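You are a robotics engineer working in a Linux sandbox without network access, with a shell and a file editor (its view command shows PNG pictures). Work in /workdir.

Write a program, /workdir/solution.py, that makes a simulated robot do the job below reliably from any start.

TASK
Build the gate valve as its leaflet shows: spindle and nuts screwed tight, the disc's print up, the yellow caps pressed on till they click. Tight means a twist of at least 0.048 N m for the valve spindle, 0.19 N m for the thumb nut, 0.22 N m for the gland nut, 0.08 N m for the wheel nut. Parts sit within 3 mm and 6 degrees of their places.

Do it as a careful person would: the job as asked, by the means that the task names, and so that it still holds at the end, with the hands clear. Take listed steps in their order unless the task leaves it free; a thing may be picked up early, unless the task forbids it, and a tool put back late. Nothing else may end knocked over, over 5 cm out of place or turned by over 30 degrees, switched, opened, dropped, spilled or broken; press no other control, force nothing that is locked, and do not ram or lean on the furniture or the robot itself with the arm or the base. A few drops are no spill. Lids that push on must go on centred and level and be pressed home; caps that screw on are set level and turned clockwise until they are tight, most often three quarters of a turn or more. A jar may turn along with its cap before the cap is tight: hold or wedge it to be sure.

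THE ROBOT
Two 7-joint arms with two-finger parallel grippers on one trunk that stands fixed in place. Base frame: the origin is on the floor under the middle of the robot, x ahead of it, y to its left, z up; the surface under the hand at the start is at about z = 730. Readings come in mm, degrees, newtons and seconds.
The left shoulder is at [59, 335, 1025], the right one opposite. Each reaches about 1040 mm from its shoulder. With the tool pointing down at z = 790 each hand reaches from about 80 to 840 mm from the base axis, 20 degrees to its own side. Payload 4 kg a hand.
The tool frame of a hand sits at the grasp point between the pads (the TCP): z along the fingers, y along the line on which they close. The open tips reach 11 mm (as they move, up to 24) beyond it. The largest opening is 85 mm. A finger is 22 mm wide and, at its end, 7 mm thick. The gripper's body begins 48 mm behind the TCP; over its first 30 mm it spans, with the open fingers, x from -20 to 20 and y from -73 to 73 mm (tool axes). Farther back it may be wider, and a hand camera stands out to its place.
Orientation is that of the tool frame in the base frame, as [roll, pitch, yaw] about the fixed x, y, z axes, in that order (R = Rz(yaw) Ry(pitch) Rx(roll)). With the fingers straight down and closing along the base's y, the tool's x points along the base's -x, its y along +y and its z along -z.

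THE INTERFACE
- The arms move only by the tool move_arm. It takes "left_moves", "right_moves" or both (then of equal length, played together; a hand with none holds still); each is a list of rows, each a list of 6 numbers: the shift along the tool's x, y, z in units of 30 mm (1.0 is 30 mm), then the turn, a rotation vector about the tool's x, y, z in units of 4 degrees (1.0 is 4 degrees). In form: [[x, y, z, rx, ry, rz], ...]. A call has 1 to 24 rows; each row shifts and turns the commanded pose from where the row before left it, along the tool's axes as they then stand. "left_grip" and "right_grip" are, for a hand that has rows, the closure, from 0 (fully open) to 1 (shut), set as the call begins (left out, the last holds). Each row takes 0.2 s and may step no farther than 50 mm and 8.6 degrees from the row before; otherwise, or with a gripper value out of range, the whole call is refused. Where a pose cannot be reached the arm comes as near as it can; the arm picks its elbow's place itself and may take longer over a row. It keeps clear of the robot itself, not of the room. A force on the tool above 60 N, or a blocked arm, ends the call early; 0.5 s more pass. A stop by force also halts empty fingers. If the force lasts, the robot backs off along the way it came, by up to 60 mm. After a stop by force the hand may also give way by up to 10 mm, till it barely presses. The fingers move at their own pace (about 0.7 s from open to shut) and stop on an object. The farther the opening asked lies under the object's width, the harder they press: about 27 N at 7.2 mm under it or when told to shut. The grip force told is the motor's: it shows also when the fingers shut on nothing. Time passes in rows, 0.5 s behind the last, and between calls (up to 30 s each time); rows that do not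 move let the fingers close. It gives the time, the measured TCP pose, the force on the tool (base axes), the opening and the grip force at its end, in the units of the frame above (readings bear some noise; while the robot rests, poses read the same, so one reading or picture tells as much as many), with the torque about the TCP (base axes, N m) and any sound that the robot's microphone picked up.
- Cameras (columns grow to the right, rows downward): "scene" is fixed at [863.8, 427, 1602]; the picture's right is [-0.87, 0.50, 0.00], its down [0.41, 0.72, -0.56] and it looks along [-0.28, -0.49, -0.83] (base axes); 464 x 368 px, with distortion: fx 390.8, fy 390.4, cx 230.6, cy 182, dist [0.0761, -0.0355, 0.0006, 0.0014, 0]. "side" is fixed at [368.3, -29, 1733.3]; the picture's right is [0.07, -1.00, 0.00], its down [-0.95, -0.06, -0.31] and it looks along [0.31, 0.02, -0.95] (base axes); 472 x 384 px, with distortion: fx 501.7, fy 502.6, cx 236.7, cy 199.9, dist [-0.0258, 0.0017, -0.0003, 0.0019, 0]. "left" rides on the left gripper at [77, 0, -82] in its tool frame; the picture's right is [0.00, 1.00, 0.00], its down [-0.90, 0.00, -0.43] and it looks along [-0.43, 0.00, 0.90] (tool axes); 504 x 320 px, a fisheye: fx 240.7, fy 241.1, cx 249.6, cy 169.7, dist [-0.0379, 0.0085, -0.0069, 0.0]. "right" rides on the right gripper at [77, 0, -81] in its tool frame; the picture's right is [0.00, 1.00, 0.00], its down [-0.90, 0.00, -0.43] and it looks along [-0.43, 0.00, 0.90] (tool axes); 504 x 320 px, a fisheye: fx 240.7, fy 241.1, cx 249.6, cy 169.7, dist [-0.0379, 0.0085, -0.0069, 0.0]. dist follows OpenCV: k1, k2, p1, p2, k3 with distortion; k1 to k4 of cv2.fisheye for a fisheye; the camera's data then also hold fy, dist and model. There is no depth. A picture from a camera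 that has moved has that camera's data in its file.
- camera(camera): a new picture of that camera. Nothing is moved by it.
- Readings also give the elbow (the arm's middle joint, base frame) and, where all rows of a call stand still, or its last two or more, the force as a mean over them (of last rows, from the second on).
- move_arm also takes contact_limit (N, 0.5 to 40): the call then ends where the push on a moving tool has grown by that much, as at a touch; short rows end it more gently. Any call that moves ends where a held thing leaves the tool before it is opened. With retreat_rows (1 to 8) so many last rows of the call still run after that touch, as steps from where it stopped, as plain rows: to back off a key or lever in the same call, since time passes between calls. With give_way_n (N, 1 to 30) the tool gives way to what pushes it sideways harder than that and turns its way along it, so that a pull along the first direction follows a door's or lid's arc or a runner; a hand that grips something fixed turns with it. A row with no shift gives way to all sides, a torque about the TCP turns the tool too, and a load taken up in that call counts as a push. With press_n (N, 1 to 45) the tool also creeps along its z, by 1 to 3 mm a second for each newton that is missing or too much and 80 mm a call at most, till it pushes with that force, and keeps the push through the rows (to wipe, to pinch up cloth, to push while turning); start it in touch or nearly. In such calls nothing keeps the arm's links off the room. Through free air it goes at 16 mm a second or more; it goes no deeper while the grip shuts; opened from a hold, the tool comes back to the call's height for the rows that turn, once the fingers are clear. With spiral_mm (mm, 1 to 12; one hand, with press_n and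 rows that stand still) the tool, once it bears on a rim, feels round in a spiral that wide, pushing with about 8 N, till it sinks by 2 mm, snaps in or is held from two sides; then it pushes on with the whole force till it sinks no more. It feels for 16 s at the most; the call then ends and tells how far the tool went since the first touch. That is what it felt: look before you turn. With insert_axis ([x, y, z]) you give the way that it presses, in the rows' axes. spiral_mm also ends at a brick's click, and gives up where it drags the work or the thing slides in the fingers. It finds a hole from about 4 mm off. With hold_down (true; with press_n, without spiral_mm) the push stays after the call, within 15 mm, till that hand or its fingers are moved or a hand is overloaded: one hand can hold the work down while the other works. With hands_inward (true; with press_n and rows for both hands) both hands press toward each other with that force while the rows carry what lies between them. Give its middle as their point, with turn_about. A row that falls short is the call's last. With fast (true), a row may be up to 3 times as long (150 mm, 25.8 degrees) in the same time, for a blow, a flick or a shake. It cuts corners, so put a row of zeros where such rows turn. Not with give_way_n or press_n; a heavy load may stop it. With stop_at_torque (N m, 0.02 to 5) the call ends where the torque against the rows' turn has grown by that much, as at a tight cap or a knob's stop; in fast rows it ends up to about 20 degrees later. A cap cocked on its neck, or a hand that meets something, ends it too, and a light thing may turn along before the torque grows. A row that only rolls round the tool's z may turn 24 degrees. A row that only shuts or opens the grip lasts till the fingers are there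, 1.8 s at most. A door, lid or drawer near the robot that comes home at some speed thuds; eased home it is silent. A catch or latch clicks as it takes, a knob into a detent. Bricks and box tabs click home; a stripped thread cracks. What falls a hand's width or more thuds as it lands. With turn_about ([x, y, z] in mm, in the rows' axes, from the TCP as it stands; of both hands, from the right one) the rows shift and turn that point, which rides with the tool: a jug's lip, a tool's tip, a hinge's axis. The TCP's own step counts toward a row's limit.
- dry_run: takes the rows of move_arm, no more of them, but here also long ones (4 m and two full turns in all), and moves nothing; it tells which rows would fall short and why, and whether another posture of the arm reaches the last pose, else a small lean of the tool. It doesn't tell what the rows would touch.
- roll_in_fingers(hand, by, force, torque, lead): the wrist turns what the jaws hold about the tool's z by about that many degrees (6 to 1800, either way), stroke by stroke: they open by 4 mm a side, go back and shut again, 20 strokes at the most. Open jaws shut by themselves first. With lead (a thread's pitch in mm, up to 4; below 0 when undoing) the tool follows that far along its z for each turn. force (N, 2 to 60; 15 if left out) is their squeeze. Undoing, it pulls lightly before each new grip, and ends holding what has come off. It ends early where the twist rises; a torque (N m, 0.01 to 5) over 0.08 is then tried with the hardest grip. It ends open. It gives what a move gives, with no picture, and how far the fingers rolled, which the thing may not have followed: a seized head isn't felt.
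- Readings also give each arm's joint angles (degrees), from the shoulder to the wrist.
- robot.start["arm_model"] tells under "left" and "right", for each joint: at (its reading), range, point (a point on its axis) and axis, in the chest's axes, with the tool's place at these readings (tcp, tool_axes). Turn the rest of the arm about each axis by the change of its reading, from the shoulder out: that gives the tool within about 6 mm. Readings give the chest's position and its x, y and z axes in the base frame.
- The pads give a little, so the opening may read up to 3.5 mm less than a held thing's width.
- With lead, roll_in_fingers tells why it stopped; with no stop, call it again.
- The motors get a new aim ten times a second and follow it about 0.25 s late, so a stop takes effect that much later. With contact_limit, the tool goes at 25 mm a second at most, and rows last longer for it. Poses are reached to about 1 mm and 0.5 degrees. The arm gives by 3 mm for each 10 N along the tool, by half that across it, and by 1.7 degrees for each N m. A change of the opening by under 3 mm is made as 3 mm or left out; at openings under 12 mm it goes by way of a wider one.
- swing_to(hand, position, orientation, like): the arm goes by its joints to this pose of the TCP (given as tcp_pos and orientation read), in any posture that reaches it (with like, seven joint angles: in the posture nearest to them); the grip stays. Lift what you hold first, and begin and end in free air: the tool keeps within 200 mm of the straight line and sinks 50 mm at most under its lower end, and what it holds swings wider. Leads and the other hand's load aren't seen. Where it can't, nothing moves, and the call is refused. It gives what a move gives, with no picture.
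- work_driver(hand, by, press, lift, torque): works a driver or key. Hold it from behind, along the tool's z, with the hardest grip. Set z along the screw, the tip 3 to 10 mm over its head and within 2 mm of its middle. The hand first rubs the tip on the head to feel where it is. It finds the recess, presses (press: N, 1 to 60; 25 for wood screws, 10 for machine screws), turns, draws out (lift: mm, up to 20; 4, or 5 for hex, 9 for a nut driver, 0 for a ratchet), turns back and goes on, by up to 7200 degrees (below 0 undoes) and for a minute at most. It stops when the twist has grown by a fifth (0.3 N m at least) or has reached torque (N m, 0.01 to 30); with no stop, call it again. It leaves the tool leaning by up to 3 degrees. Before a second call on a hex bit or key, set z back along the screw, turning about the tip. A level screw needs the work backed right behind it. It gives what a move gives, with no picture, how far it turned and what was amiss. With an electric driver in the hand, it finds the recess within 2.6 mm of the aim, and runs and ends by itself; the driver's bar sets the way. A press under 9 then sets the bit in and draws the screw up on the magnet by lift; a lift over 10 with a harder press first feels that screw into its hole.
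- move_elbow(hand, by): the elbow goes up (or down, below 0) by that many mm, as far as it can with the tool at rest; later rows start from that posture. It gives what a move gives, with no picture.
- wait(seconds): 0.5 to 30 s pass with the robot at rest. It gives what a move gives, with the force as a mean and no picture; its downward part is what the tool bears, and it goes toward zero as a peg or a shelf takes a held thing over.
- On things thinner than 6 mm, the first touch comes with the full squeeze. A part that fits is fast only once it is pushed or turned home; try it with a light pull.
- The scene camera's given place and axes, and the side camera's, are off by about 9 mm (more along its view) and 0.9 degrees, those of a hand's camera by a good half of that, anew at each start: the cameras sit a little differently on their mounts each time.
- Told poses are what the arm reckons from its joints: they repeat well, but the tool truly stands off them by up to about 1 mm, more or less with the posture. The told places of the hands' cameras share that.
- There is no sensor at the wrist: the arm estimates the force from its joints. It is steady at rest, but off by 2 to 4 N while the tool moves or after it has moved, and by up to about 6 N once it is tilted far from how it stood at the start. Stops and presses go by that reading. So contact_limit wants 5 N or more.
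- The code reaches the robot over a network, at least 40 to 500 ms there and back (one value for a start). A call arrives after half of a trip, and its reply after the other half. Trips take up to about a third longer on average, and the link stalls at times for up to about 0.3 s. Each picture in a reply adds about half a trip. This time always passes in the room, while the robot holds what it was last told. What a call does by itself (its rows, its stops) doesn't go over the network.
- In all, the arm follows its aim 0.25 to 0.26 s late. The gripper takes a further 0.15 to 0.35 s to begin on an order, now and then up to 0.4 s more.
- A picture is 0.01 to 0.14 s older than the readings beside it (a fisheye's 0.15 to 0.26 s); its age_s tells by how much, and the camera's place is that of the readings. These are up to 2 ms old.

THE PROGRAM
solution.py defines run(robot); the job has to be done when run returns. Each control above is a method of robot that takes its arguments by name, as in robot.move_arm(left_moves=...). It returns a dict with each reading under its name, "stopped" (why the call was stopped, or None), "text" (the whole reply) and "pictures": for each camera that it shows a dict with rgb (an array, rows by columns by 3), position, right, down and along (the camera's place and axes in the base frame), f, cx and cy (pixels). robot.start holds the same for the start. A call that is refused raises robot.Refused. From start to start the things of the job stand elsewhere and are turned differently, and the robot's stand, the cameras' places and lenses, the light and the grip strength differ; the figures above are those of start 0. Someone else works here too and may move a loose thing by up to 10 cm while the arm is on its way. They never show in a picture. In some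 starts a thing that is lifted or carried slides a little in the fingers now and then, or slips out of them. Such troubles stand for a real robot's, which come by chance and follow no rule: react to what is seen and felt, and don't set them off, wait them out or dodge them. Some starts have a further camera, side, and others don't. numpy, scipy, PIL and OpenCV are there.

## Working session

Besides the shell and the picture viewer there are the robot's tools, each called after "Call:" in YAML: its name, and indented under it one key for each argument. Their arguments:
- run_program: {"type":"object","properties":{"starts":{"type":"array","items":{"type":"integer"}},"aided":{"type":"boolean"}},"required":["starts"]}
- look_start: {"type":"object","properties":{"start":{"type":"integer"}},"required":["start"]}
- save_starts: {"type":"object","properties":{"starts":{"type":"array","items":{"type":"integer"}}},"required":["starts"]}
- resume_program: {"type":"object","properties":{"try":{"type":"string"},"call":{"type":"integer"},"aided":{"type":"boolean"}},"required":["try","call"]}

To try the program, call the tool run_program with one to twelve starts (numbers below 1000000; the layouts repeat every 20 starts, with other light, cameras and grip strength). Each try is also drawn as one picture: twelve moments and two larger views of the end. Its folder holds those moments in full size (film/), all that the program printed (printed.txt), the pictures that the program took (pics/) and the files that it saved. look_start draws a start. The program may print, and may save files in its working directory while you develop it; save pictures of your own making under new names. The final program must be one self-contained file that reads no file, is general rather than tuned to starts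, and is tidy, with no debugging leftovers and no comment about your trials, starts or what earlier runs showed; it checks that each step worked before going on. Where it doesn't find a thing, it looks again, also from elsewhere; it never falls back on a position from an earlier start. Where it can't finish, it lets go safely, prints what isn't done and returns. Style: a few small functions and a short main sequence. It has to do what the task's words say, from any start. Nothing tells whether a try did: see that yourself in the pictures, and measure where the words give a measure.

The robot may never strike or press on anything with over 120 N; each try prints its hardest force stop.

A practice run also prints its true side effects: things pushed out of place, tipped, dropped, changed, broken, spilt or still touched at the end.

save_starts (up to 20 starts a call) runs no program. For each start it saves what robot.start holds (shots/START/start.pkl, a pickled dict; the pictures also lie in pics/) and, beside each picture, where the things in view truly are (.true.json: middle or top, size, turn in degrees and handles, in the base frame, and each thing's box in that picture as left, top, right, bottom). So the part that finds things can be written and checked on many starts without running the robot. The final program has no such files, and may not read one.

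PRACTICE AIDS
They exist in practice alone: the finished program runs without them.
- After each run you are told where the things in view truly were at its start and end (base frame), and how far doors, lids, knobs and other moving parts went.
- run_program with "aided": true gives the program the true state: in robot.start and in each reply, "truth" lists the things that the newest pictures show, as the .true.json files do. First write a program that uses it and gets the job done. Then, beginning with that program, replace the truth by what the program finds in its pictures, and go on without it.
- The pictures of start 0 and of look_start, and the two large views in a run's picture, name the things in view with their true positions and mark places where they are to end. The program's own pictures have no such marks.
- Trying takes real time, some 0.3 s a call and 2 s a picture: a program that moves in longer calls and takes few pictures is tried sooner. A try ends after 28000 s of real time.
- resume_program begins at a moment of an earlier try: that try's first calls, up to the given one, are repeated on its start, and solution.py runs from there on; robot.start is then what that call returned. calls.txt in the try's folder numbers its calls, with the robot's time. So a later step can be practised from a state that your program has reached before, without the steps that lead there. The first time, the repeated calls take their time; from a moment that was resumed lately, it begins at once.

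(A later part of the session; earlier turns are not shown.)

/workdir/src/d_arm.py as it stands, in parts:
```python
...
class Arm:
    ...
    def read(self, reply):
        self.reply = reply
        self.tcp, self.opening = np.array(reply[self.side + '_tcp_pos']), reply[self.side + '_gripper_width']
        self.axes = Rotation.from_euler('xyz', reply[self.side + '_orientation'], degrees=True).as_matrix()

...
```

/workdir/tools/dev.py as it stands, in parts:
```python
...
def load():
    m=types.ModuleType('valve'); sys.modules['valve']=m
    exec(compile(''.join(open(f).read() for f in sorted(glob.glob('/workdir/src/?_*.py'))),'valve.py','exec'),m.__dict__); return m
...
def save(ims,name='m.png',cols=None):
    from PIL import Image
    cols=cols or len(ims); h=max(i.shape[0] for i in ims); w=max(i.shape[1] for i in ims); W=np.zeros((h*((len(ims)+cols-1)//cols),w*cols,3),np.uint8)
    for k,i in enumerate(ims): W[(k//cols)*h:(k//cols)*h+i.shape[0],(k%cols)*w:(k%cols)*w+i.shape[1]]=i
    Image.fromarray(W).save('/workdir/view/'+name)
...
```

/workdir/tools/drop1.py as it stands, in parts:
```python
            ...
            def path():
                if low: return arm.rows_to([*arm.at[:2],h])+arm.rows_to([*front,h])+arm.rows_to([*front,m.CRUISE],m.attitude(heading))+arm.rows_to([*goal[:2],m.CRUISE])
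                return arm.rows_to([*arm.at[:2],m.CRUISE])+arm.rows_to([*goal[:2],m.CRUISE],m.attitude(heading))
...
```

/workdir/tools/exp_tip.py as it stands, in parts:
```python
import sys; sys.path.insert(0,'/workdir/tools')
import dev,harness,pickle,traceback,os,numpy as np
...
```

Call:
run_program:
  starts: [102,103,104,105,106,107,108,109,110,111]

```text
start 102: the program ran to its end; ended at 2521 s after 1026 calls; force stops 0; side effects: none; picture: runs/052_start102/film.png
truly, at the start (base frame, mm): gate wedge middle [747.0, 306.0, 785.0], turned -95.0 degrees; thrust washer middle [739.0, 193.0, 757.0], turned -95.0 degrees; bonnet gasket middle [585.0, 266.0, 758.0], turned -95.0 degrees; valve bonnet middle [589.0, 18.0, 762.0], turned -79.0 degrees; bonnet washer middle [727.0, -224.0, 757.0], turned -83.0 degrees; bonnet washer middle [672.0, -230.0, 757.0], turned -83.0 degrees; packing ring middle [672.0, 312.0, 757.0], turned -95.0 degrees; packing ring middle [667.0, 258.0, 757.0], turned -95.0 degrees; packing ring middle [662.0, 204.0, 757.0], turned -95.0 degrees; packing gland middle [618.0, -237.0, 754.0], turned -83.0 degrees; spare handwheel middle [578.0, -124.0, 734.0], turned -96.0 degrees; wheel disc middle [624.0, -290.0, 757.0], turned -83.0 degrees; valve spindle middle [743.0, 246.0, 807.0], turned -95.0 degrees; thumb nut middle [733.0, -277.0, 755.0], turned -83.0 degrees; stud cap middle [740.0, -331.0, 755.0], turned -83.0 degrees; thumb nut middle [679.0, -284.0, 755.0], turned -83.0 degrees
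truly, at the end (base frame, mm): gate wedge middle [740.0, -20.0, 787.0], turned -91.0 degrees; thrust washer middle [739.0, -20.0, 835.0], turned -102.0 degrees; bonnet gasket middle [740.0, -20.0, 809.0], turned -90.0 degrees; valve bonnet middle [739.0, -20.0, 843.0], turned -90.0 degrees; packing ring middle [739.0, -21.0, 867.0], turned -103.0 degrees; packing ring middle [739.0, -21.0, 861.0], turned -103.0 degrees; packing ring middle [739.0, -21.0, 855.0], turned -102.0 degrees; packing gland middle [739.0, -21.0, 876.0], turned -86.0 degrees; spare handwheel middle [739.0, -21.0, 904.0], turned -92.0 degrees; wheel disc middle [739.0, -20.0, 910.0], turned -89.0 degrees; valve spindle middle [739.0, -20.0, 865.0], turned -92.0 degrees; thumb nut middle [740.0, -74.0, 829.0], turned -15.0 degrees; stud cap middle [740.0, -74.0, 846.0], turned -58.0 degrees; thumb nut middle [740.0, 34.0, 829.0], turned -145.0 degrees; stud cap middle [740.0, 34.0, 846.0], turned -147.0 degrees; gland nut middle [739.0, -20.0, 877.0], turned -35.0 degrees
the thumb nut 2 slipped out of the fingers; trying again

start 103: the program ran to its end; ended at 2314 s after 986 calls; force stops 0; side effects: none; picture: runs/052_start103/film.png
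truly, at the start (base frame, mm): gate wedge middle [769.0, 284.0, 785.0], turned -90.0 degrees; thrust washer middle [769.0, 171.0, 757.0], turned -90.0 degrees; bonnet gasket middle [610.0, 230.0, 758.0], turned -90.0 degrees; valve bonnet middle [616.0, 26.0, 762.0], turned -88.0 degrees; bonnet washer middle [789.0, -251.0, 757.0], turned -93.0 degrees; bonnet washer middle [734.0, -248.0, 757.0], turned -93.0 degrees; packing ring middle [693.0, 283.0, 757.0], turned -90.0 degrees; packing ring middle [693.0, 229.0, 757.0], turned -90.0 degrees; packing ring middle [692.0, 175.0, 757.0], turned -90.0 degrees; packing gland middle [679.0, -245.0, 754.0], turned -93.0 degrees; spare handwheel middle [563.0, -108.0, 734.0], turned -68.0 degrees; wheel disc middle [676.0, -299.0, 757.0], turned -93.0 degrees; valve spindle middle [770.0, 224.0, 807.0], turned -90.0 degrees; thumb nut middle [786.0, -305.0, 755.0], turned -93.0 degrees; stud cap middle [783.0, -358.0, 755.0], turned -93.0 degrees; thumb nut middle [731.0, -302.0, 755.0], turned -93.0 degrees
truly, at the end (base frame, mm): gate wedge middle [740.0, -20.0, 787.0], turned -92.0 degrees; thrust washer middle [739.0, -20.0, 835.0], turned -110.0 degrees; bonnet gasket middle [739.0, -21.0, 809.0], turned -90.0 degrees; valve bonnet middle [739.0, -21.0, 843.0], turned -90.0 degrees; bonnet washer middle [740.0, -74.0, 821.0], turned -66.0 degrees; bonnet washer middle [740.0, 34.0, 821.0], turned -128.0 degrees; packing ring middle [739.0, -20.0, 867.0], turned -98.0 degrees; packing ring middle [739.0, -20.0, 861.0], turned -106.0 degrees; packing ring middle [739.0, -20.0, 855.0], turned -121.0 degrees; packing gland middle [739.0, -20.0, 876.0], turned -119.0 degrees; spare handwheel middle [739.0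, -21.0, 904.0], turned -92.0 degrees; wheel disc middle [738.0, -20.0, 910.0], turned -93.0 degrees; valve spindle middle [739.0, -20.0, 865.0], turned -91.0 degrees; thumb nut middle [740.0, -74.0, 829.0], turned -46.0 degrees; stud cap middle [740.0, -74.0, 846.0], turned -68.0 degrees; thumb nut middle [740.0, 34.0, 829.0], turned -153.0 degrees

start 104: the program ran to its end; ended at 2414 s after 1137 calls; force stops 0; side effects: none; picture: runs/052_start104/film.png
truly, at the start (base frame, mm): gate wedge middle [742.0, 274.0, 785.0], turned -98.0 degrees; thrust washer middle [729.0, 162.0, 757.0], turned -98.0 degrees; bonnet gasket middle [578.0, 241.0, 758.0], turned -98.0 degrees; valve bonnet middle [590.0, 39.0, 762.0], turned -95.0 degrees; bonnet washer middle [761.0, -268.0, 757.0], turned -100.0 degrees; bonnet washer middle [707.0, -259.0, 757.0], turned -100.0 degrees; packing ring middle [667.0, 283.0, 757.0], turned -98.0 degrees; packing ring middle [660.0, 230.0, 757.0], turned -98.0 degrees; packing ring middle [653.0, 176.0, 757.0], turned -98.0 degrees; packing gland middle [653.0, -249.0, 754.0], turned -100.0 degrees; spare handwheel middle [609.0, -159.0, 734.0], turned -88.0 degrees; wheel disc middle [643.0, -302.0, 757.0], turned -100.0 degrees; valve spindle middle [736.0, 215.0, 807.0], turned -98.0 degrees; thumb nut middle [752.0, -322.0, 755.0], turned -100.0 degrees; stud cap middle [742.0, -375.0, 755.0], turned -100.0 degrees; thumb nut middle [698.0, -312.0, 755.0], turned -100.0 degrees
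truly, at the end (base frame, mm): bonnet gasket middle [739.0, -21.0, 809.0], turned -90.0 degrees; valve bonnet middle [739.0, -20.0, 843.0], turned -90.0 degrees; bonnet washer middle [740.0, -75.0, 821.0], turned -100.0 degrees; bonnet washer middle [740.0, 34.0, 821.0], turned -139.0 degrees; packing ring middle [739.0, -20.0, 867.0], turned -108.0 degrees; packing ring middle [739.0, -20.0, 861.0], turned -108.0 degrees; packing ring middle [739.0, -20.0, 855.0], turned -102.0 degrees; packing gland middle [739.0, -20.0, 876.0], turned -101.0 degrees; spare handwheel middle [738.0, -21.0, 904.0], turned -91.0 degrees; wheel disc middle [738.0, -21.0, 910.0], turned -101.0 degrees; valve spindle middle [739.0, -21.0, 865.0], turned -91.0 degrees; thumb nut middle [740.0, -74.0, 829.0], turned -63.0 degrees; stud cap middle [740.0, -74.0, 846.0], turned -71.0 degrees; thumb nut middle [740.0, 34.0, 829.0], turned -147.0 degrees; stud cap middle [740.0, 34.0, 846.0], turned -137.0 degrees; gland nut middle [739.0, -20.0, 877.0], turned -59.0 degrees
the wedge slipped out of the fingers; trying again
the thumb nut 1 slipped out of the fingers; trying again
the thumb nut 1 slipped out of the fingers; trying again

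start 105: the program ran to its end; ended at 2530 s after 989 calls; force stops 0; side effects: none; picture: runs/052_start105/film.png
truly, at the start (base frame, mm): gate wedge middle [789.0, 281.0, 785.0], turned -120.0 degrees; thrust washer middle [733.0, 183.0, 757.0], turned -120.0 degrees; bonnet gasket middle [624.0, 314.0, 758.0], turned -120.0 degrees; valve bonnet middle [595.0, 26.0, 762.0], turned -90.0 degrees; packing ring middle [723.0, 319.0, 757.0], turned -120.0 degrees; packing ring middle [696.0, 272.0, 757.0], turned -120.0 degrees; packing ring middle [668.0, 225.0, 757.0], turned -120.0 degrees; packing gland middle [702.0, -250.0, 754.0], turned -128.0 degrees; spare handwheel middle [592.0, -112.0, 734.0], turned -62.0 degrees; wheel disc middle [669.0, -293.0, 757.0], turned -128.0 degrees; valve spindle middle [760.0, 229.0, 807.0], turned -120.0 degrees; thumb nut middle [756.0, -361.0, 755.0], turned -128.0 degrees; stud cap middle [722.0, -403.0, 755.0], turned -128.0 degrees; thumb nut middle [712.0, -327.0, 755.0], turned -128.0 degrees; stud cap middle [679.0, -369.0, 755.0], turned -128.0 degrees; gland nut middle [644.0, -235.0, 758.0], turned -128.0 degrees
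truly, at the end (base frame, mm): gate wedge middle [740.0, -20.0, 787.0], turned -92.0 degrees; thrust washer middle [740.0, -20.0, 836.0], turned -134.0 degrees; bonnet gasket middle [740.0, -20.0, 809.0], turned 90.0 degrees; valve bonnet middle [740.0, -21.0, 843.0], turned -91.0 degrees; packing ring middle [740.0, -21.0, 867.0], turned -132.0 degrees; packing ring middle [740.0, -21.0, 861.0], turned -131.0 degrees; packing ring middle [740.0, -21.0, 855.0], turned -112.0 degrees; packing gland middle [740.0, -21.0, 876.0], turned -130.0 degrees; spare handwheel middle [740.0, -21.0, 905.0], turned -94.0 degrees; wheel disc middle [740.0, -20.0, 910.0], turned -128.0 degrees; valve spindle middle [740.0, -20.0, 865.0], turned -91.0 degrees; thumb nut middle [740.0, -74.0, 829.0], turned -65.0 degrees; stud cap middle [740.0, -74.0, 846.0], turned -103.0 degrees; thumb nut middle [740.0, 34.0, 829.0], turned 165.0 degrees; stud cap middle [740.0, 34.0, 846.0], turned -165.0 degrees; gland nut middle [740.0, -21.0, 877.0], turned -108.0 degrees

start 106: the program ran to its end; ended at 2345 s after 1001 calls; force stops 0; side effects: none; picture: runs/052_start106/film.png
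truly, at the start (base frame, mm): gate wedge middle [768.0, 299.0, 785.0], turned -99.0 degrees; thrust washer middle [752.0, 187.0, 757.0], turned -99.0 degrees; bonnet gasket middle [603.0, 269.0, 758.0], turned -99.0 degrees; valve bonnet middle [586.0, 14.0, 762.0], turned -79.0 degrees; bonnet washer middle [755.0, -248.0, 757.0], turned -100.0 degrees; bonnet washer middle [701.0, -239.0, 757.0], turned -100.0 degrees; packing ring middle [693.0, 310.0, 757.0], turned -99.0 degrees; packing ring middle [685.0, 257.0, 757.0], turned -99.0 degrees; packing ring middle [677.0, 203.0, 757.0], turned -99.0 degrees; packing gland middle [647.0, -229.0, 754.0], turned -100.0 degrees; spare handwheel middle [619.0, -120.0, 734.0], turned -57.0 degrees; wheel disc middle [637.0, -282.0, 757.0], turned -100.0 degrees; valve spindle middle [760.0, 240.0, 807.0], turned -99.0 degrees; thumb nut middle [746.0, -301.0, 755.0], turned -100.0 degrees; stud cap middle [736.0, -355.0, 755.0], turned -100.0 degrees; thumb nut middle [691.0, -292.0, 755.0], turned -100.0 degrees
truly, at the end (base frame, mm): gate wedge middle [740.0, -20.0, 787.0], turned -92.0 degrees; thrust washer middle [740.0, -21.0, 836.0], turned -111.0 degrees; bonnet gasket middle [740.0, -20.0, 809.0], turned -91.0 degrees; valve bonnet middle [740.0, -20.0, 843.0], turned -91.0 degrees; bonnet washer middle [740.0, -74.0, 821.0], turned -78.0 degrees; bonnet washer middle [740.0, 34.0, 821.0], turned -141.0 degrees; packing ring middle [740.0, -20.0, 867.0], turned -101.0 degrees; packing ring middle [740.0, -20.0, 861.0], turned -117.0 degrees; packing ring middle [740.0, -20.0, 855.0], turned -109.0 degrees; packing gland middle [740.0, -20.0, 876.0], turned -102.0 degrees; spare handwheel middle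 [740.0, -21.0, 905.0], turned -91.0 degrees; wheel disc middle [740.0, -21.0, 910.0], turned -104.0 degrees; valve spindle middle [740.0, -21.0, 865.0], turned -91.0 degrees; thumb nut middle [740.0, -74.0, 829.0], turned -64.0 degrees; stud cap middle [740.0, -74.0, 846.0], turned -74.0 degrees; thumb nut middle [740.0, 34.0, 829.0], turned -169.0 degrees
the gland nut slipped out of the fingers; trying again

start 107: the program ran to its end; ended at 2396 s after 1029 calls; force stops 0; side effects: none; picture: runs/052_start107/film.png
truly, at the start (base frame, mm): gate wedge middle [727.0, 290.0, 785.0], turned -89.0 degrees; thrust washer middle [731.0, 177.0, 757.0], turned -89.0 degrees; bonnet gasket middle [570.0, 232.0, 758.0], turned -89.0 degrees; valve bonnet middle [568.0, 44.0, 762.0], turned -78.0 degrees; bonnet washer middle [755.0, -301.0, 757.0], turned -125.0 degrees; bonnet washer middle [710.0, -270.0, 757.0], turned -125.0 degrees; packing ring middle [652.0, 288.0, 757.0], turned -89.0 degrees; packing ring middle [653.0, 234.0, 757.0], turned -89.0 degrees; packing ring middle [654.0, 180.0, 757.0], turned -89.0 degrees; packing gland middle [665.0, -238.0, 754.0], turned -125.0 degrees; spare handwheel middle [575.0, -90.0, 734.0], turned -100.0 degrees; wheel disc middle [634.0, -283.0, 757.0], turned -125.0 degrees; valve spindle middle [730.0, 230.0, 807.0], turned -89.0 degrees; thumb nut middle [724.0, -346.0, 755.0], turned -125.0 degrees; stud cap middle [694.0, -390.0, 755.0], turned -125.0 degrees; thumb nut middle [679.0, -314.0, 755.0], turned -125.0 degrees
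truly, at the end (base frame, mm): gate wedge middle [740.0, -20.0, 787.0], turned -92.0 degrees; thrust washer middle [740.0, -20.0, 836.0], turned -112.0 degrees; bonnet gasket middle [740.0, -20.0, 809.0], turned -90.0 degrees; valve bonnet middle [740.0, -21.0, 843.0], turned -90.0 degrees; packing ring middle [740.0, -20.0, 867.0], turned -94.0 degrees; packing ring middle [740.0, -20.0, 861.0], turned -97.0 degrees; packing ring middle [740.0, -20.0, 855.0], turned -96.0 degrees; packing gland middle [740.0, -21.0, 876.0], turned -115.0 degrees; spare handwheel middle [740.0, -21.0, 905.0], turned -92.0 degrees; wheel disc middle [740.0, -21.0, 910.0], turned -118.0 degrees; valve spindle middle [740.0, -21.0, 865.0], turned -91.0 degrees; thumb nut middle [740.0, -74.0, 829.0], turned -49.0 degrees; stud cap middle [740.0, -74.0, 846.0], turned -99.0 degrees; thumb nut middle [740.0, 34.0, 829.0], turned -177.0 degrees; stud cap middle [740.0, 34.0, 846.0], turned -162.0 degrees; gland nut middle [740.0, -21.0, 877.0], turned -123.0 degrees
the bonnet has tipped in the fingers; trying again

start 108: the program ran to its end; ended at 2397 s after 976 calls; force stops 0; side effects: none; picture: runs/052_start108/film.png
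truly, at the start (base frame, mm): gate wedge middle [738.0, 317.0, 785.0], turned -76.0 degrees; thrust washer middle [768.0, 208.0, 757.0], turned -76.0 degrees; bonnet gasket middle [598.0, 225.0, 758.0], turned -76.0 degrees; valve bonnet middle [567.0, 19.0, 762.0], turned -92.0 degrees; bonnet washer middle [761.0, -239.0, 757.0], turned -97.0 degrees; bonnet washer middle [706.0, -233.0, 757.0], turned -97.0 degrees; packing ring middle [665.0, 298.0, 757.0], turned -76.0 degrees; packing ring middle [679.0, 245.0, 757.0], turned -76.0 degrees; packing ring middle [692.0, 193.0, 757.0], turned -76.0 degrees; packing gland middle [652.0, -226.0, 754.0], turned -97.0 degrees; spare handwheel middle [566.0, -112.0, 734.0], turned -74.0 degrees; wheel disc middle [645.0, -280.0, 757.0], turned -97.0 degrees; valve spindle middle [754.0, 260.0, 807.0], turned -76.0 degrees; thumb nut middle [755.0, -293.0, 755.0], turned -97.0 degrees; stud cap middle [749.0, -346.0, 755.0], turned -97.0 degrees; thumb nut middle [700.0, -286.0, 755.0], turned -97.0 degrees
truly, at the end (base frame, mm): gate wedge middle [740.0, -20.0, 787.0], turned -92.0 degrees; thrust washer middle [740.0, -21.0, 836.0], turned -76.0 degrees; bonnet gasket middle [740.0, -20.0, 809.0], turned -90.0 degrees; valve bonnet middle [740.0, -20.0, 843.0], turned -91.0 degrees; bonnet washer middle [740.0, -74.0, 821.0], turned -70.0 degrees; bonnet washer middle [740.0, 34.0, 821.0], turned -134.0 degrees; packing ring middle [740.0, -20.0, 867.0], turned -84.0 degrees; packing ring middle [740.0, -20.0, 861.0], turned -90.0 degrees; packing ring middle [740.0, -20.0, 855.0], turned -85.0 degrees; packing gland middle [740.0, -20.0, 876.0], turned -97.0 degrees; spare handwheel middle [740.0, -21.0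, 904.0], turned -92.0 degrees; wheel disc middle [739.0, -20.0, 910.0], turned -96.0 degrees; valve spindle middle [740.0, -20.0, 865.0], turned -92.0 degrees; thumb nut middle [740.0, -74.0, 829.0], turned -51.0 degrees; stud cap middle [740.0, -74.0, 846.0], turned -71.0 degrees; thumb nut middle [740.0, 34.0, 829.0], turned -157.0 degrees

start 109: the program ran to its end; ended at 2252 s after 976 calls; force stops 0; side effects: none; picture: runs/052_start109/film.png
truly, at the start (base frame, mm): gate wedge middle [771.0, 298.0, 785.0], turned -86.0 degrees; thrust washer middle [780.0, 185.0, 757.0], turned -86.0 degrees; bonnet gasket middle [616.0, 231.0, 758.0], turned -86.0 degrees; valve bonnet middle [572.0, 24.0, 762.0], turned -59.0 degrees; bonnet washer middle [761.0, -217.0, 757.0], turned -98.0 degrees; bonnet washer middle [706.0, -209.0, 757.0], turned -98.0 degrees; packing ring middle [695.0, 291.0, 757.0], turned -86.0 degrees; packing ring middle [699.0, 237.0, 757.0], turned -86.0 degrees; packing ring middle [703.0, 183.0, 757.0], turned -86.0 degrees; packing gland middle [652.0, -201.0, 754.0], turned -98.0 degrees; spare handwheel middle [610.0, -112.0, 734.0], turned -73.0 degrees; wheel disc middle [644.0, -255.0, 757.0], turned -98.0 degrees; valve spindle middle [776.0, 238.0, 807.0], turned -86.0 degrees; thumb nut middle [753.0, -271.0, 755.0], turned -98.0 degrees; stud cap middle [745.0, -324.0, 755.0], turned -98.0 degrees; thumb nut middle [698.0, -263.0, 755.0], turned -98.0 degrees
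truly, at the end (base frame, mm): gate wedge middle [740.0, -20.0, 787.0], turned -92.0 degrees; thrust washer middle [740.0, -21.0, 835.0], turned -94.0 degrees; bonnet gasket middle [740.0, -21.0, 809.0], turned -90.0 degrees; valve bonnet middle [740.0, -21.0, 843.0], turned -90.0 degrees; packing ring middle [740.0, -21.0, 867.0], turned -95.0 degrees; packing ring middle [740.0, -21.0, 861.0], turned -87.0 degrees; packing ring middle [740.0, -20.0, 855.0], turned -96.0 degrees; packing gland middle [740.0, -21.0, 876.0], turned -99.0 degrees; spare handwheel middle [739.0, -20.0, 904.0], turned -91.0 degrees; wheel disc middle [739.0, -20.0, 910.0], turned -100.0 degrees; valve spindle middle [739.0, -20.0, 865.0], turned -92.0 degrees; thumb nut middle [740.0, -74.0, 829.0], turned -59.0 degrees; stud cap middle [740.0, -74.0, 846.0], turned -73.0 degrees; thumb nut middle [740.0, 34.0, 829.0], turned -164.0 degrees; stud cap middle [740.0, 34.0, 846.0], turned -134.0 degrees; gland nut middle [740.0, -21.0, 877.0], turned -54.0 degrees

start 110: the program ran to its end; ended at 2405 s after 1066 calls; force stops 0; side effects: none; picture: runs/052_start110/film.png
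truly, at the start (base frame, mm): gate wedge middle [743.0, 337.0, 785.0], turned -73.0 degrees; thrust washer middle [777.0, 229.0, 757.0], turned -73.0 degrees; bonnet gasket middle [607.0, 238.0, 758.0], turned -73.0 degrees; valve bonnet middle [569.0, 50.0, 762.0], turned -77.0 degrees; bonnet washer middle [721.0, -216.0, 757.0], turned -86.0 degrees; bonnet washer middle [666.0, -220.0, 757.0], turned -86.0 degrees; packing ring middle [671.0, 314.0, 757.0], turned -73.0 degrees; packing ring middle [686.0, 262.0, 757.0], turned -73.0 degrees; packing ring middle [702.0, 211.0, 757.0], turned -73.0 degrees; packing gland middle [611.0, -224.0, 754.0], turned -86.0 degrees; spare handwheel middle [577.0, -81.0, 734.0], turned -62.0 degrees; wheel disc middle [615.0, -278.0, 757.0], turned -86.0 degrees; valve spindle middle [761.0, 280.0, 807.0], turned -73.0 degrees; thumb nut middle [725.0, -269.0, 755.0], turned -86.0 degrees; stud cap middle [729.0, -323.0, 755.0], turned -86.0 degrees; thumb nut middle [670.0, -273.0, 755.0], turned -86.0 degrees
truly, at the end (base frame, mm): gate wedge middle [740.0, -20.0, 787.0], turned -92.0 degrees; thrust washer middle [740.0, -20.0, 835.0], turned -82.0 degrees; bonnet gasket middle [740.0, -20.0, 809.0], turned -90.0 degrees; valve bonnet middle [740.0, -21.0, 843.0], turned -91.0 degrees; bonnet washer middle [739.0, -74.0, 821.0], turned -64.0 degrees; bonnet washer middle [740.0, 34.0, 821.0], turned -126.0 degrees; packing ring middle [740.0, -20.0, 867.0], turned -98.0 degrees; packing ring middle [740.0, -20.0, 861.0], turned -85.0 degrees; packing ring middle [740.0, -20.0, 855.0], turned -88.0 degrees; packing gland middle [740.0, -20.0, 876.0], turned -92.0 degrees; spare handwheel middle [740.0, -20.0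, 904.0], turned -91.0 degrees; wheel disc middle [739.0, -20.0, 910.0], turned -86.0 degrees; valve spindle middle [740.0, -20.0, 865.0], turned -91.0 degrees; thumb nut middle [740.0, -74.0, 829.0], turned -49.0 degrees; stud cap middle [740.0, -74.0, 846.0], turned -61.0 degrees; thumb nut middle [740.0, 34.0, 829.0], turned -156.0 degrees
the gland nut does not go on; trying again

start 111: the program ran to its end; ended at 2737 s after 1263 calls; force stops 0; side effects: none; picture: runs/052_start111/film.png
truly, at the start (base frame, mm): gate wedge middle [764.0, 317.0, 785.0], turned -94.0 degrees; thrust washer middle [757.0, 205.0, 757.0], turned -94.0 degrees; bonnet gasket middle [602.0, 275.0, 758.0], turned -94.0 degrees; valve bonnet middle [620.0, 39.0, 762.0], turned -84.0 degrees; bonnet washer middle [754.0, -204.0, 757.0], turned -90.0 degrees; bonnet washer middle [699.0, -205.0, 757.0], turned -90.0 degrees; packing ring middle [689.0, 322.0, 757.0], turned -94.0 degrees; packing ring middle [685.0, 269.0, 757.0], turned -94.0 degrees; packing ring middle [681.0, 215.0, 757.0], turned -94.0 degrees; packing gland middle [644.0, -205.0, 754.0], turned -90.0 degrees; spare handwheel middle [558.0, -119.0, 734.0], turned -85.0 degrees; wheel disc middle [645.0, -259.0, 757.0], turned -90.0 degrees; valve spindle middle [761.0, 258.0, 807.0], turned -94.0 degrees; thumb nut middle [755.0, -258.0, 755.0], turned -90.0 degrees; stud cap middle [755.0, -312.0, 755.0], turned -90.0 degrees; thumb nut middle [700.0, -259.0, 755.0], turned -90.0 degrees
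truly, at the end (base frame, mm): gate wedge middle [740.0, -20.0, 787.0], turned -92.0 degrees; thrust washer middle [740.0, -21.0, 836.0], turned -108.0 degrees; bonnet gasket middle [739.0, -20.0, 809.0], turned -90.0 degrees; valve bonnet middle [739.0, -21.0, 843.0], turned -90.0 degrees; bonnet washer middle [740.0, -74.0, 821.0], turned -62.0 degrees; bonnet washer middle [740.0, 34.0, 821.0], turned -125.0 degrees; packing ring middle [739.0, -20.0, 867.0], turned -102.0 degrees; packing ring middle [739.0, -20.0, 861.0], turned -102.0 degrees; packing ring middle [739.0, -20.0, 855.0], turned -120.0 degrees; packing gland middle [739.0, -20.0, 876.0], turned -116.0 degrees; spare handwheel middle [739.0, -21.0, 905.0], turned -94.0 degrees; wheel disc middle [739.0, -21.0, 910.0], turned -88.0 degrees; valve spindle middle [739.0, -21.0, 865.0], turned -92.0 degrees; thumb nut middle [740.0, -74.0, 829.0], turned -47.0 degrees; stud cap middle [740.0, -74.0, 846.0], turned -64.0 degrees; thumb nut middle [740.0, 34.0, 829.0], turned -77.0 degrees
the bonnet slipped out of the fingers; trying again
the thumb nut 1 slipped out of the fingers; trying again
the thumb nut 1 does not go on; trying again
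the thumb nut 1 does not go on; trying again
```

```bash
cd /workdir; ls runs/052_start111 runs/052_start111/film; ls runs/052_start111/pics | tail -6; ls runs/052_start111/pics | wc -l; tail -3 runs/052_start111/calls.txt | cut -c1-300; cmp solution.py runs/052_start111/solution.py && echo same
```

```text
runs/052_start111:
calls.txt
film
film.png
pics
printed.txt
solution.py

runs/052_start111/film:
00_0s.png
01_78s.png
02_131s.png
03_269s.png
04_430s.png
05_727s.png
06_894s.png
07_1225s.png
08_1514s.png
09_2075s.png
10_2423s.png
11_2737s.png
978_left.json
978_left.png
985_left.json
985_left.png
989_left.json
989_left.png
244
1261 2732.7 s move_arm
1262 2735.8 s swing_to
1263 2736.9 s move_arm
same
```

View /workdir/runs/052_start111/film.png

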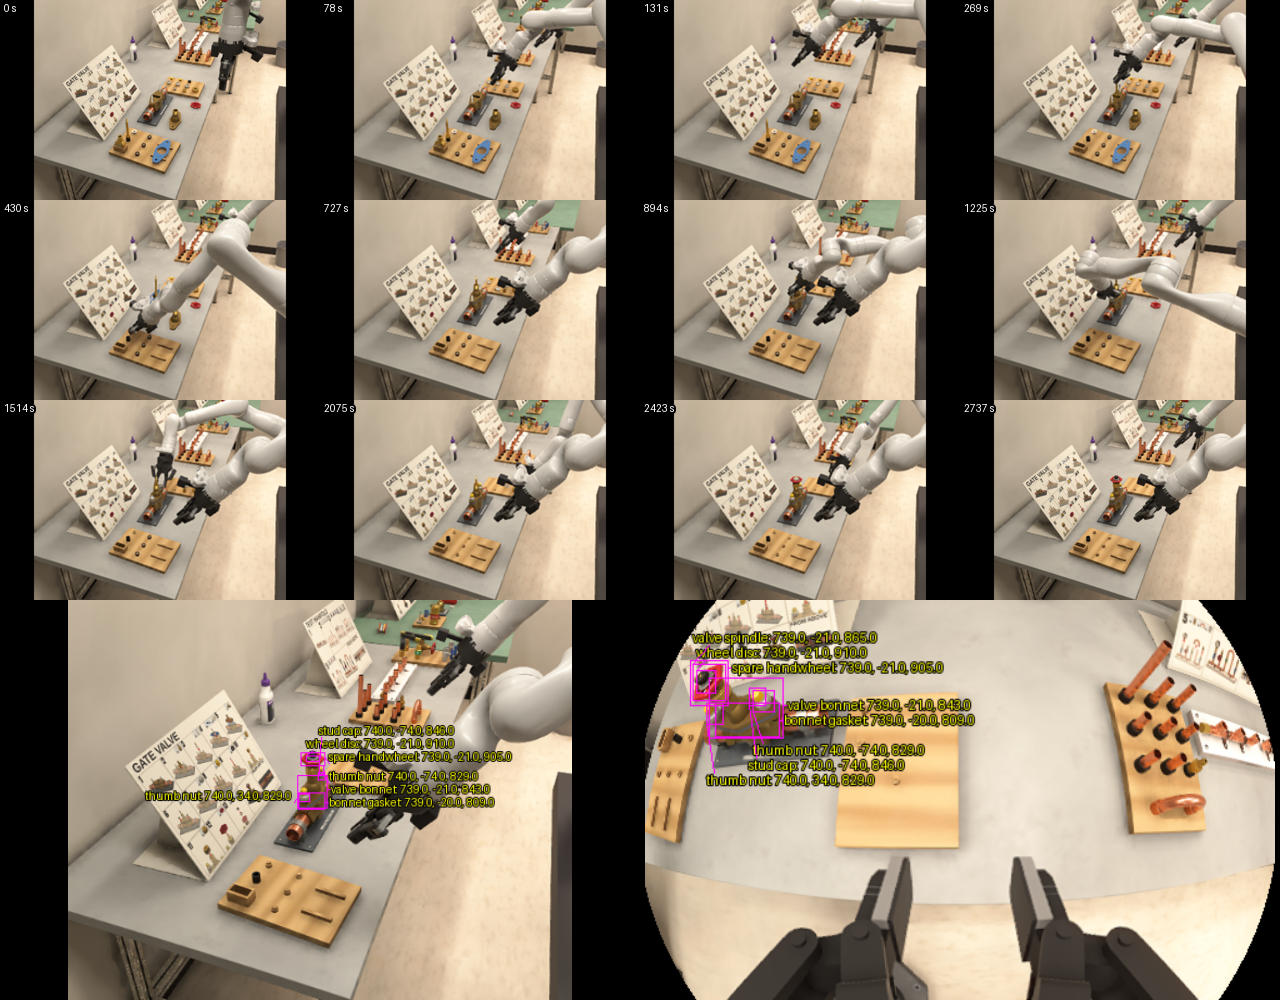

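```bash
cd /workdir; cat > /tmp/sheet.py <<'E'
import sys,glob,json,cv2,numpy as np
from PIL import Image
sys.path.insert(0,'tools'); import dev
def crop(path,pt,half,size=200):
    d=json.load(open(path[:-4]+'.json')); im=np.array(Image.open(path).convert('RGB'))
    p=(np.array(pt,float)-d['position'])@np.array([d['right'],d['down'],d['along']]).T
    r=np.hypot(*p[:2]); a=np.arctan2(r,p[2]); f=d.get('f',d.get('fx')); u=np.array([d['cx'],d['cy']])+f*a*p[:2]/max(r,1e-6)
    h=int(half*f/np.linalg.norm(p)); return cv2.resize(cv2.getRectSubPix(im,(2*h,2*h),tuple(map(float,u))),(size,size),interpolation=cv2.INTER_CUBIC)
ims=[]
for s in range(102,112):
    P=sorted(glob.glob(f'runs/052_start{s}/pics/*.png'),key=lambda p:int(p.split('/')[-1].split('_')[0]))
    near=[p for p in P if 'right' in p and np.hypot(*(np.array(json.load(open(p[:-4]+'.json'))['position'][:2])-[740,-20]))<45]
    a=crop(near[-2],[740,-20,911],24,250); cv2.putText(a,str(s),(2,16),0,.6,(255,0,255),2)
    b=crop(near[-2],[740,-20,846],85,250)
    e=np.array(Image.open(f'runs/052_start{s}/film.png').convert('RGB'))[600:1000,640:]
    ims+=[a,b]
dev.save(ims,cols=6)
E
python3 /tmp/sheet.py; python3 - <<'E'
from PIL import Image; import numpy as np,glob,sys
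sys.path.insert(0,'/workdir/tools'); import dev,cv2
ims=[]
for s in range(102,112):
    im=np.array(Image.open(sorted(glob.glob(f'/workdir/runs/052_start{s}/film/*.png'))[-1]).convert('RGB')); 
    R=im.astype(int); red=((R[...,0]>130)&(R[...,1]<60)&(R[...,2]<70)).astype(np.float32); y,x=np.unravel_index(cv2.GaussianBlur(red,(0,0),5).argmax(),red.shape)
    c=cv2.resize(cv2.getRectSubPix(im,(110,110),(float(x),float(y+12))),(330,330),interpolation=cv2.INTER_CUBIC); cv2.putText(c,str(s),(2,16),0,.6,(255,0,255),2); ims.append(c)
dev.save(ims,'e.png',cols=5)
E
```

```text
(no output)
```

View /workdir/view/m.png

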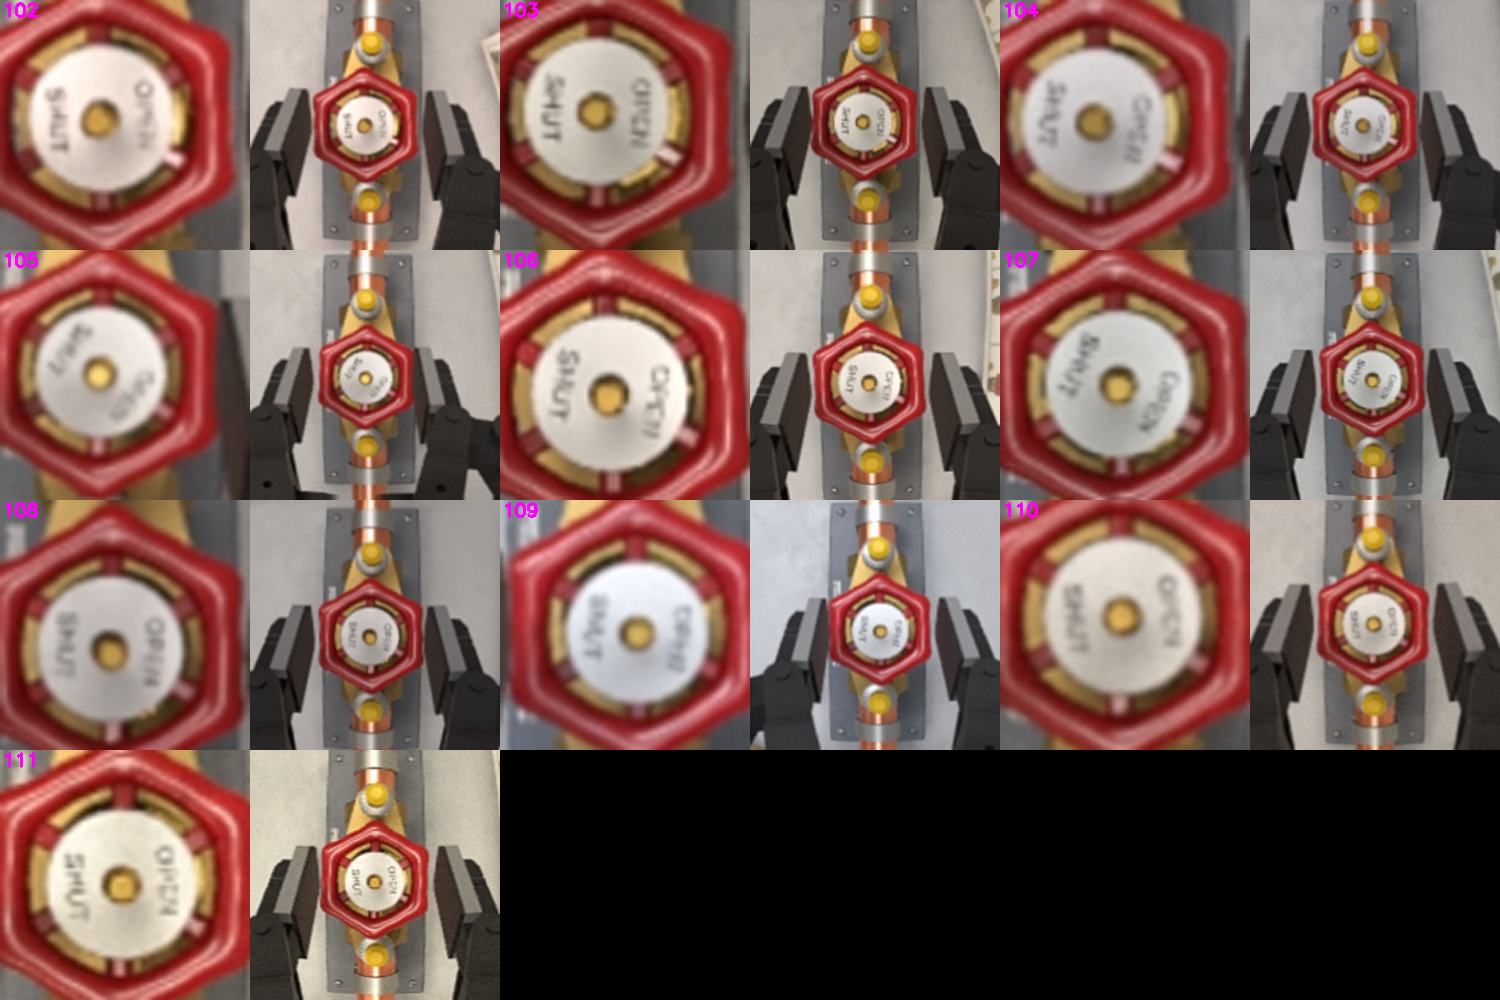

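View /workdir/view/e.png

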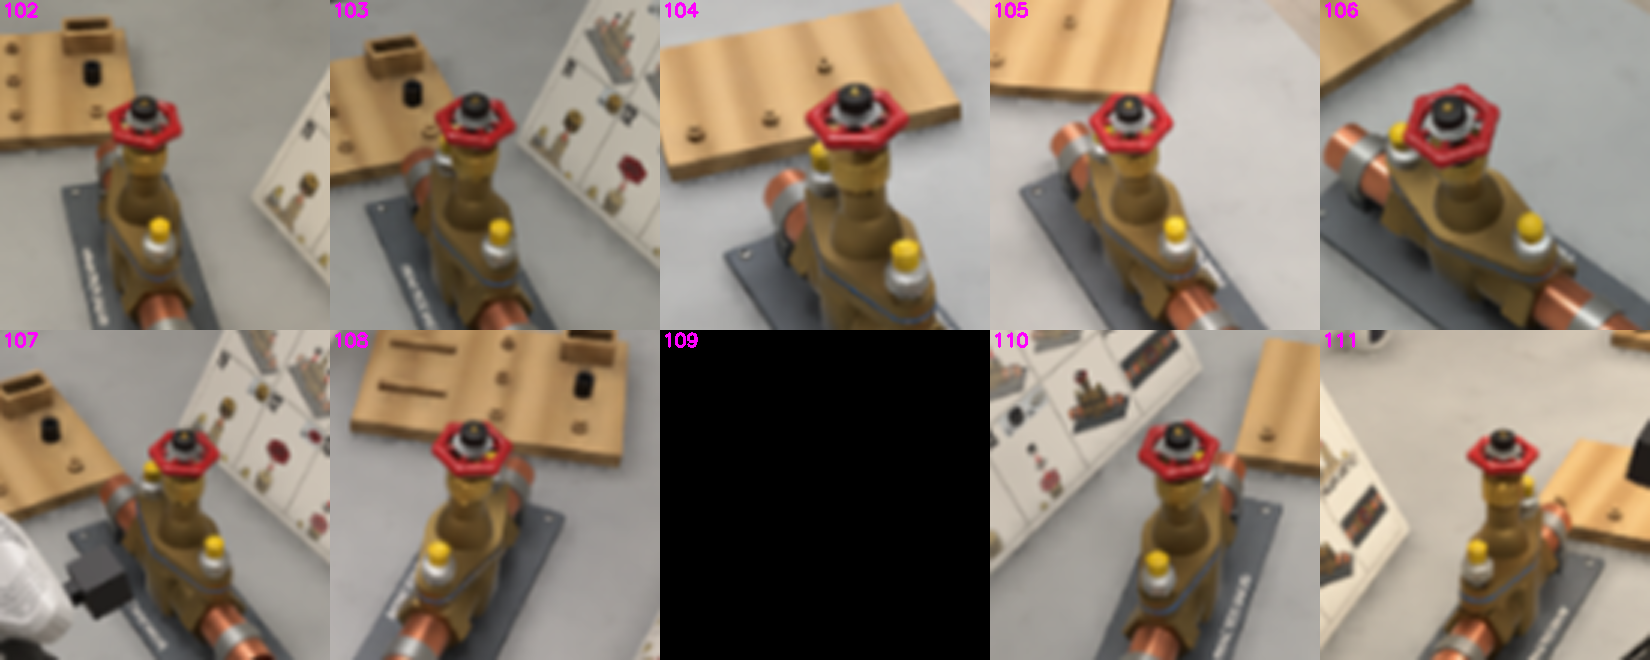

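```bash
cd /workdir; cat > /tmp/sheet2.py <<'E'
exec(open('/tmp/sheet.py').read().split('ims=[]')[0])
def pics(s): return sorted(glob.glob(f'runs/052_start{s}/pics/*.png'),key=lambda p:int(p.split('/')[-1].split('_')[0]))
def pos(p): return np.array(json.load(open(p[:-4]+'.json'))['position'])
def lab(im,t): cv2.putText(im,t,(2,16),0,.5,(255,0,255),2); return im
ims=[]
for s in (111,110):
    P=[p for p in pics(s) if np.hypot(*(pos(p)[:2]-[740,34]))<25 and int(p.split('/')[-1].split('_')[0])>300]
    ims+=[lab(crop(p,[740,34,836],22,200),f'{s} '+p.split('/')[-1][:-4]) for p in P[-(5 if s==111 else 3):]]
P=[p for p in pics(104) if 'left' in p and np.hypot(*(pos(p)[:2]-[740,-20]))<40][:8]
ims+=[lab(crop(p,[740,-20,824],40,200),'104 '+p.split('/')[-1][:-4]) for p in P]
dev.save(ims,cols=8)
E
python3 /tmp/sheet2.py; for s in 102 104 106 107 110 111; do echo $s; cat runs/052_start$s/printed.txt; done
```

```text
102
the thumb nut 2 slipped out of the fingers; trying again
104
the wedge slipped out of the fingers; trying again
the thumb nut 1 slipped out of the fingers; trying again
the thumb nut 1 slipped out of the fingers; trying again
106
the gland nut slipped out of the fingers; trying again
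107
the bonnet has tipped in the fingers; trying again
110
the gland nut does not go on; trying again
111
the bonnet slipped out of the fingers; trying again
the thumb nut 1 slipped out of the fingers; trying again
the thumb nut 1 does not go on; trying again
the thumb nut 1 does not go on; trying again
```

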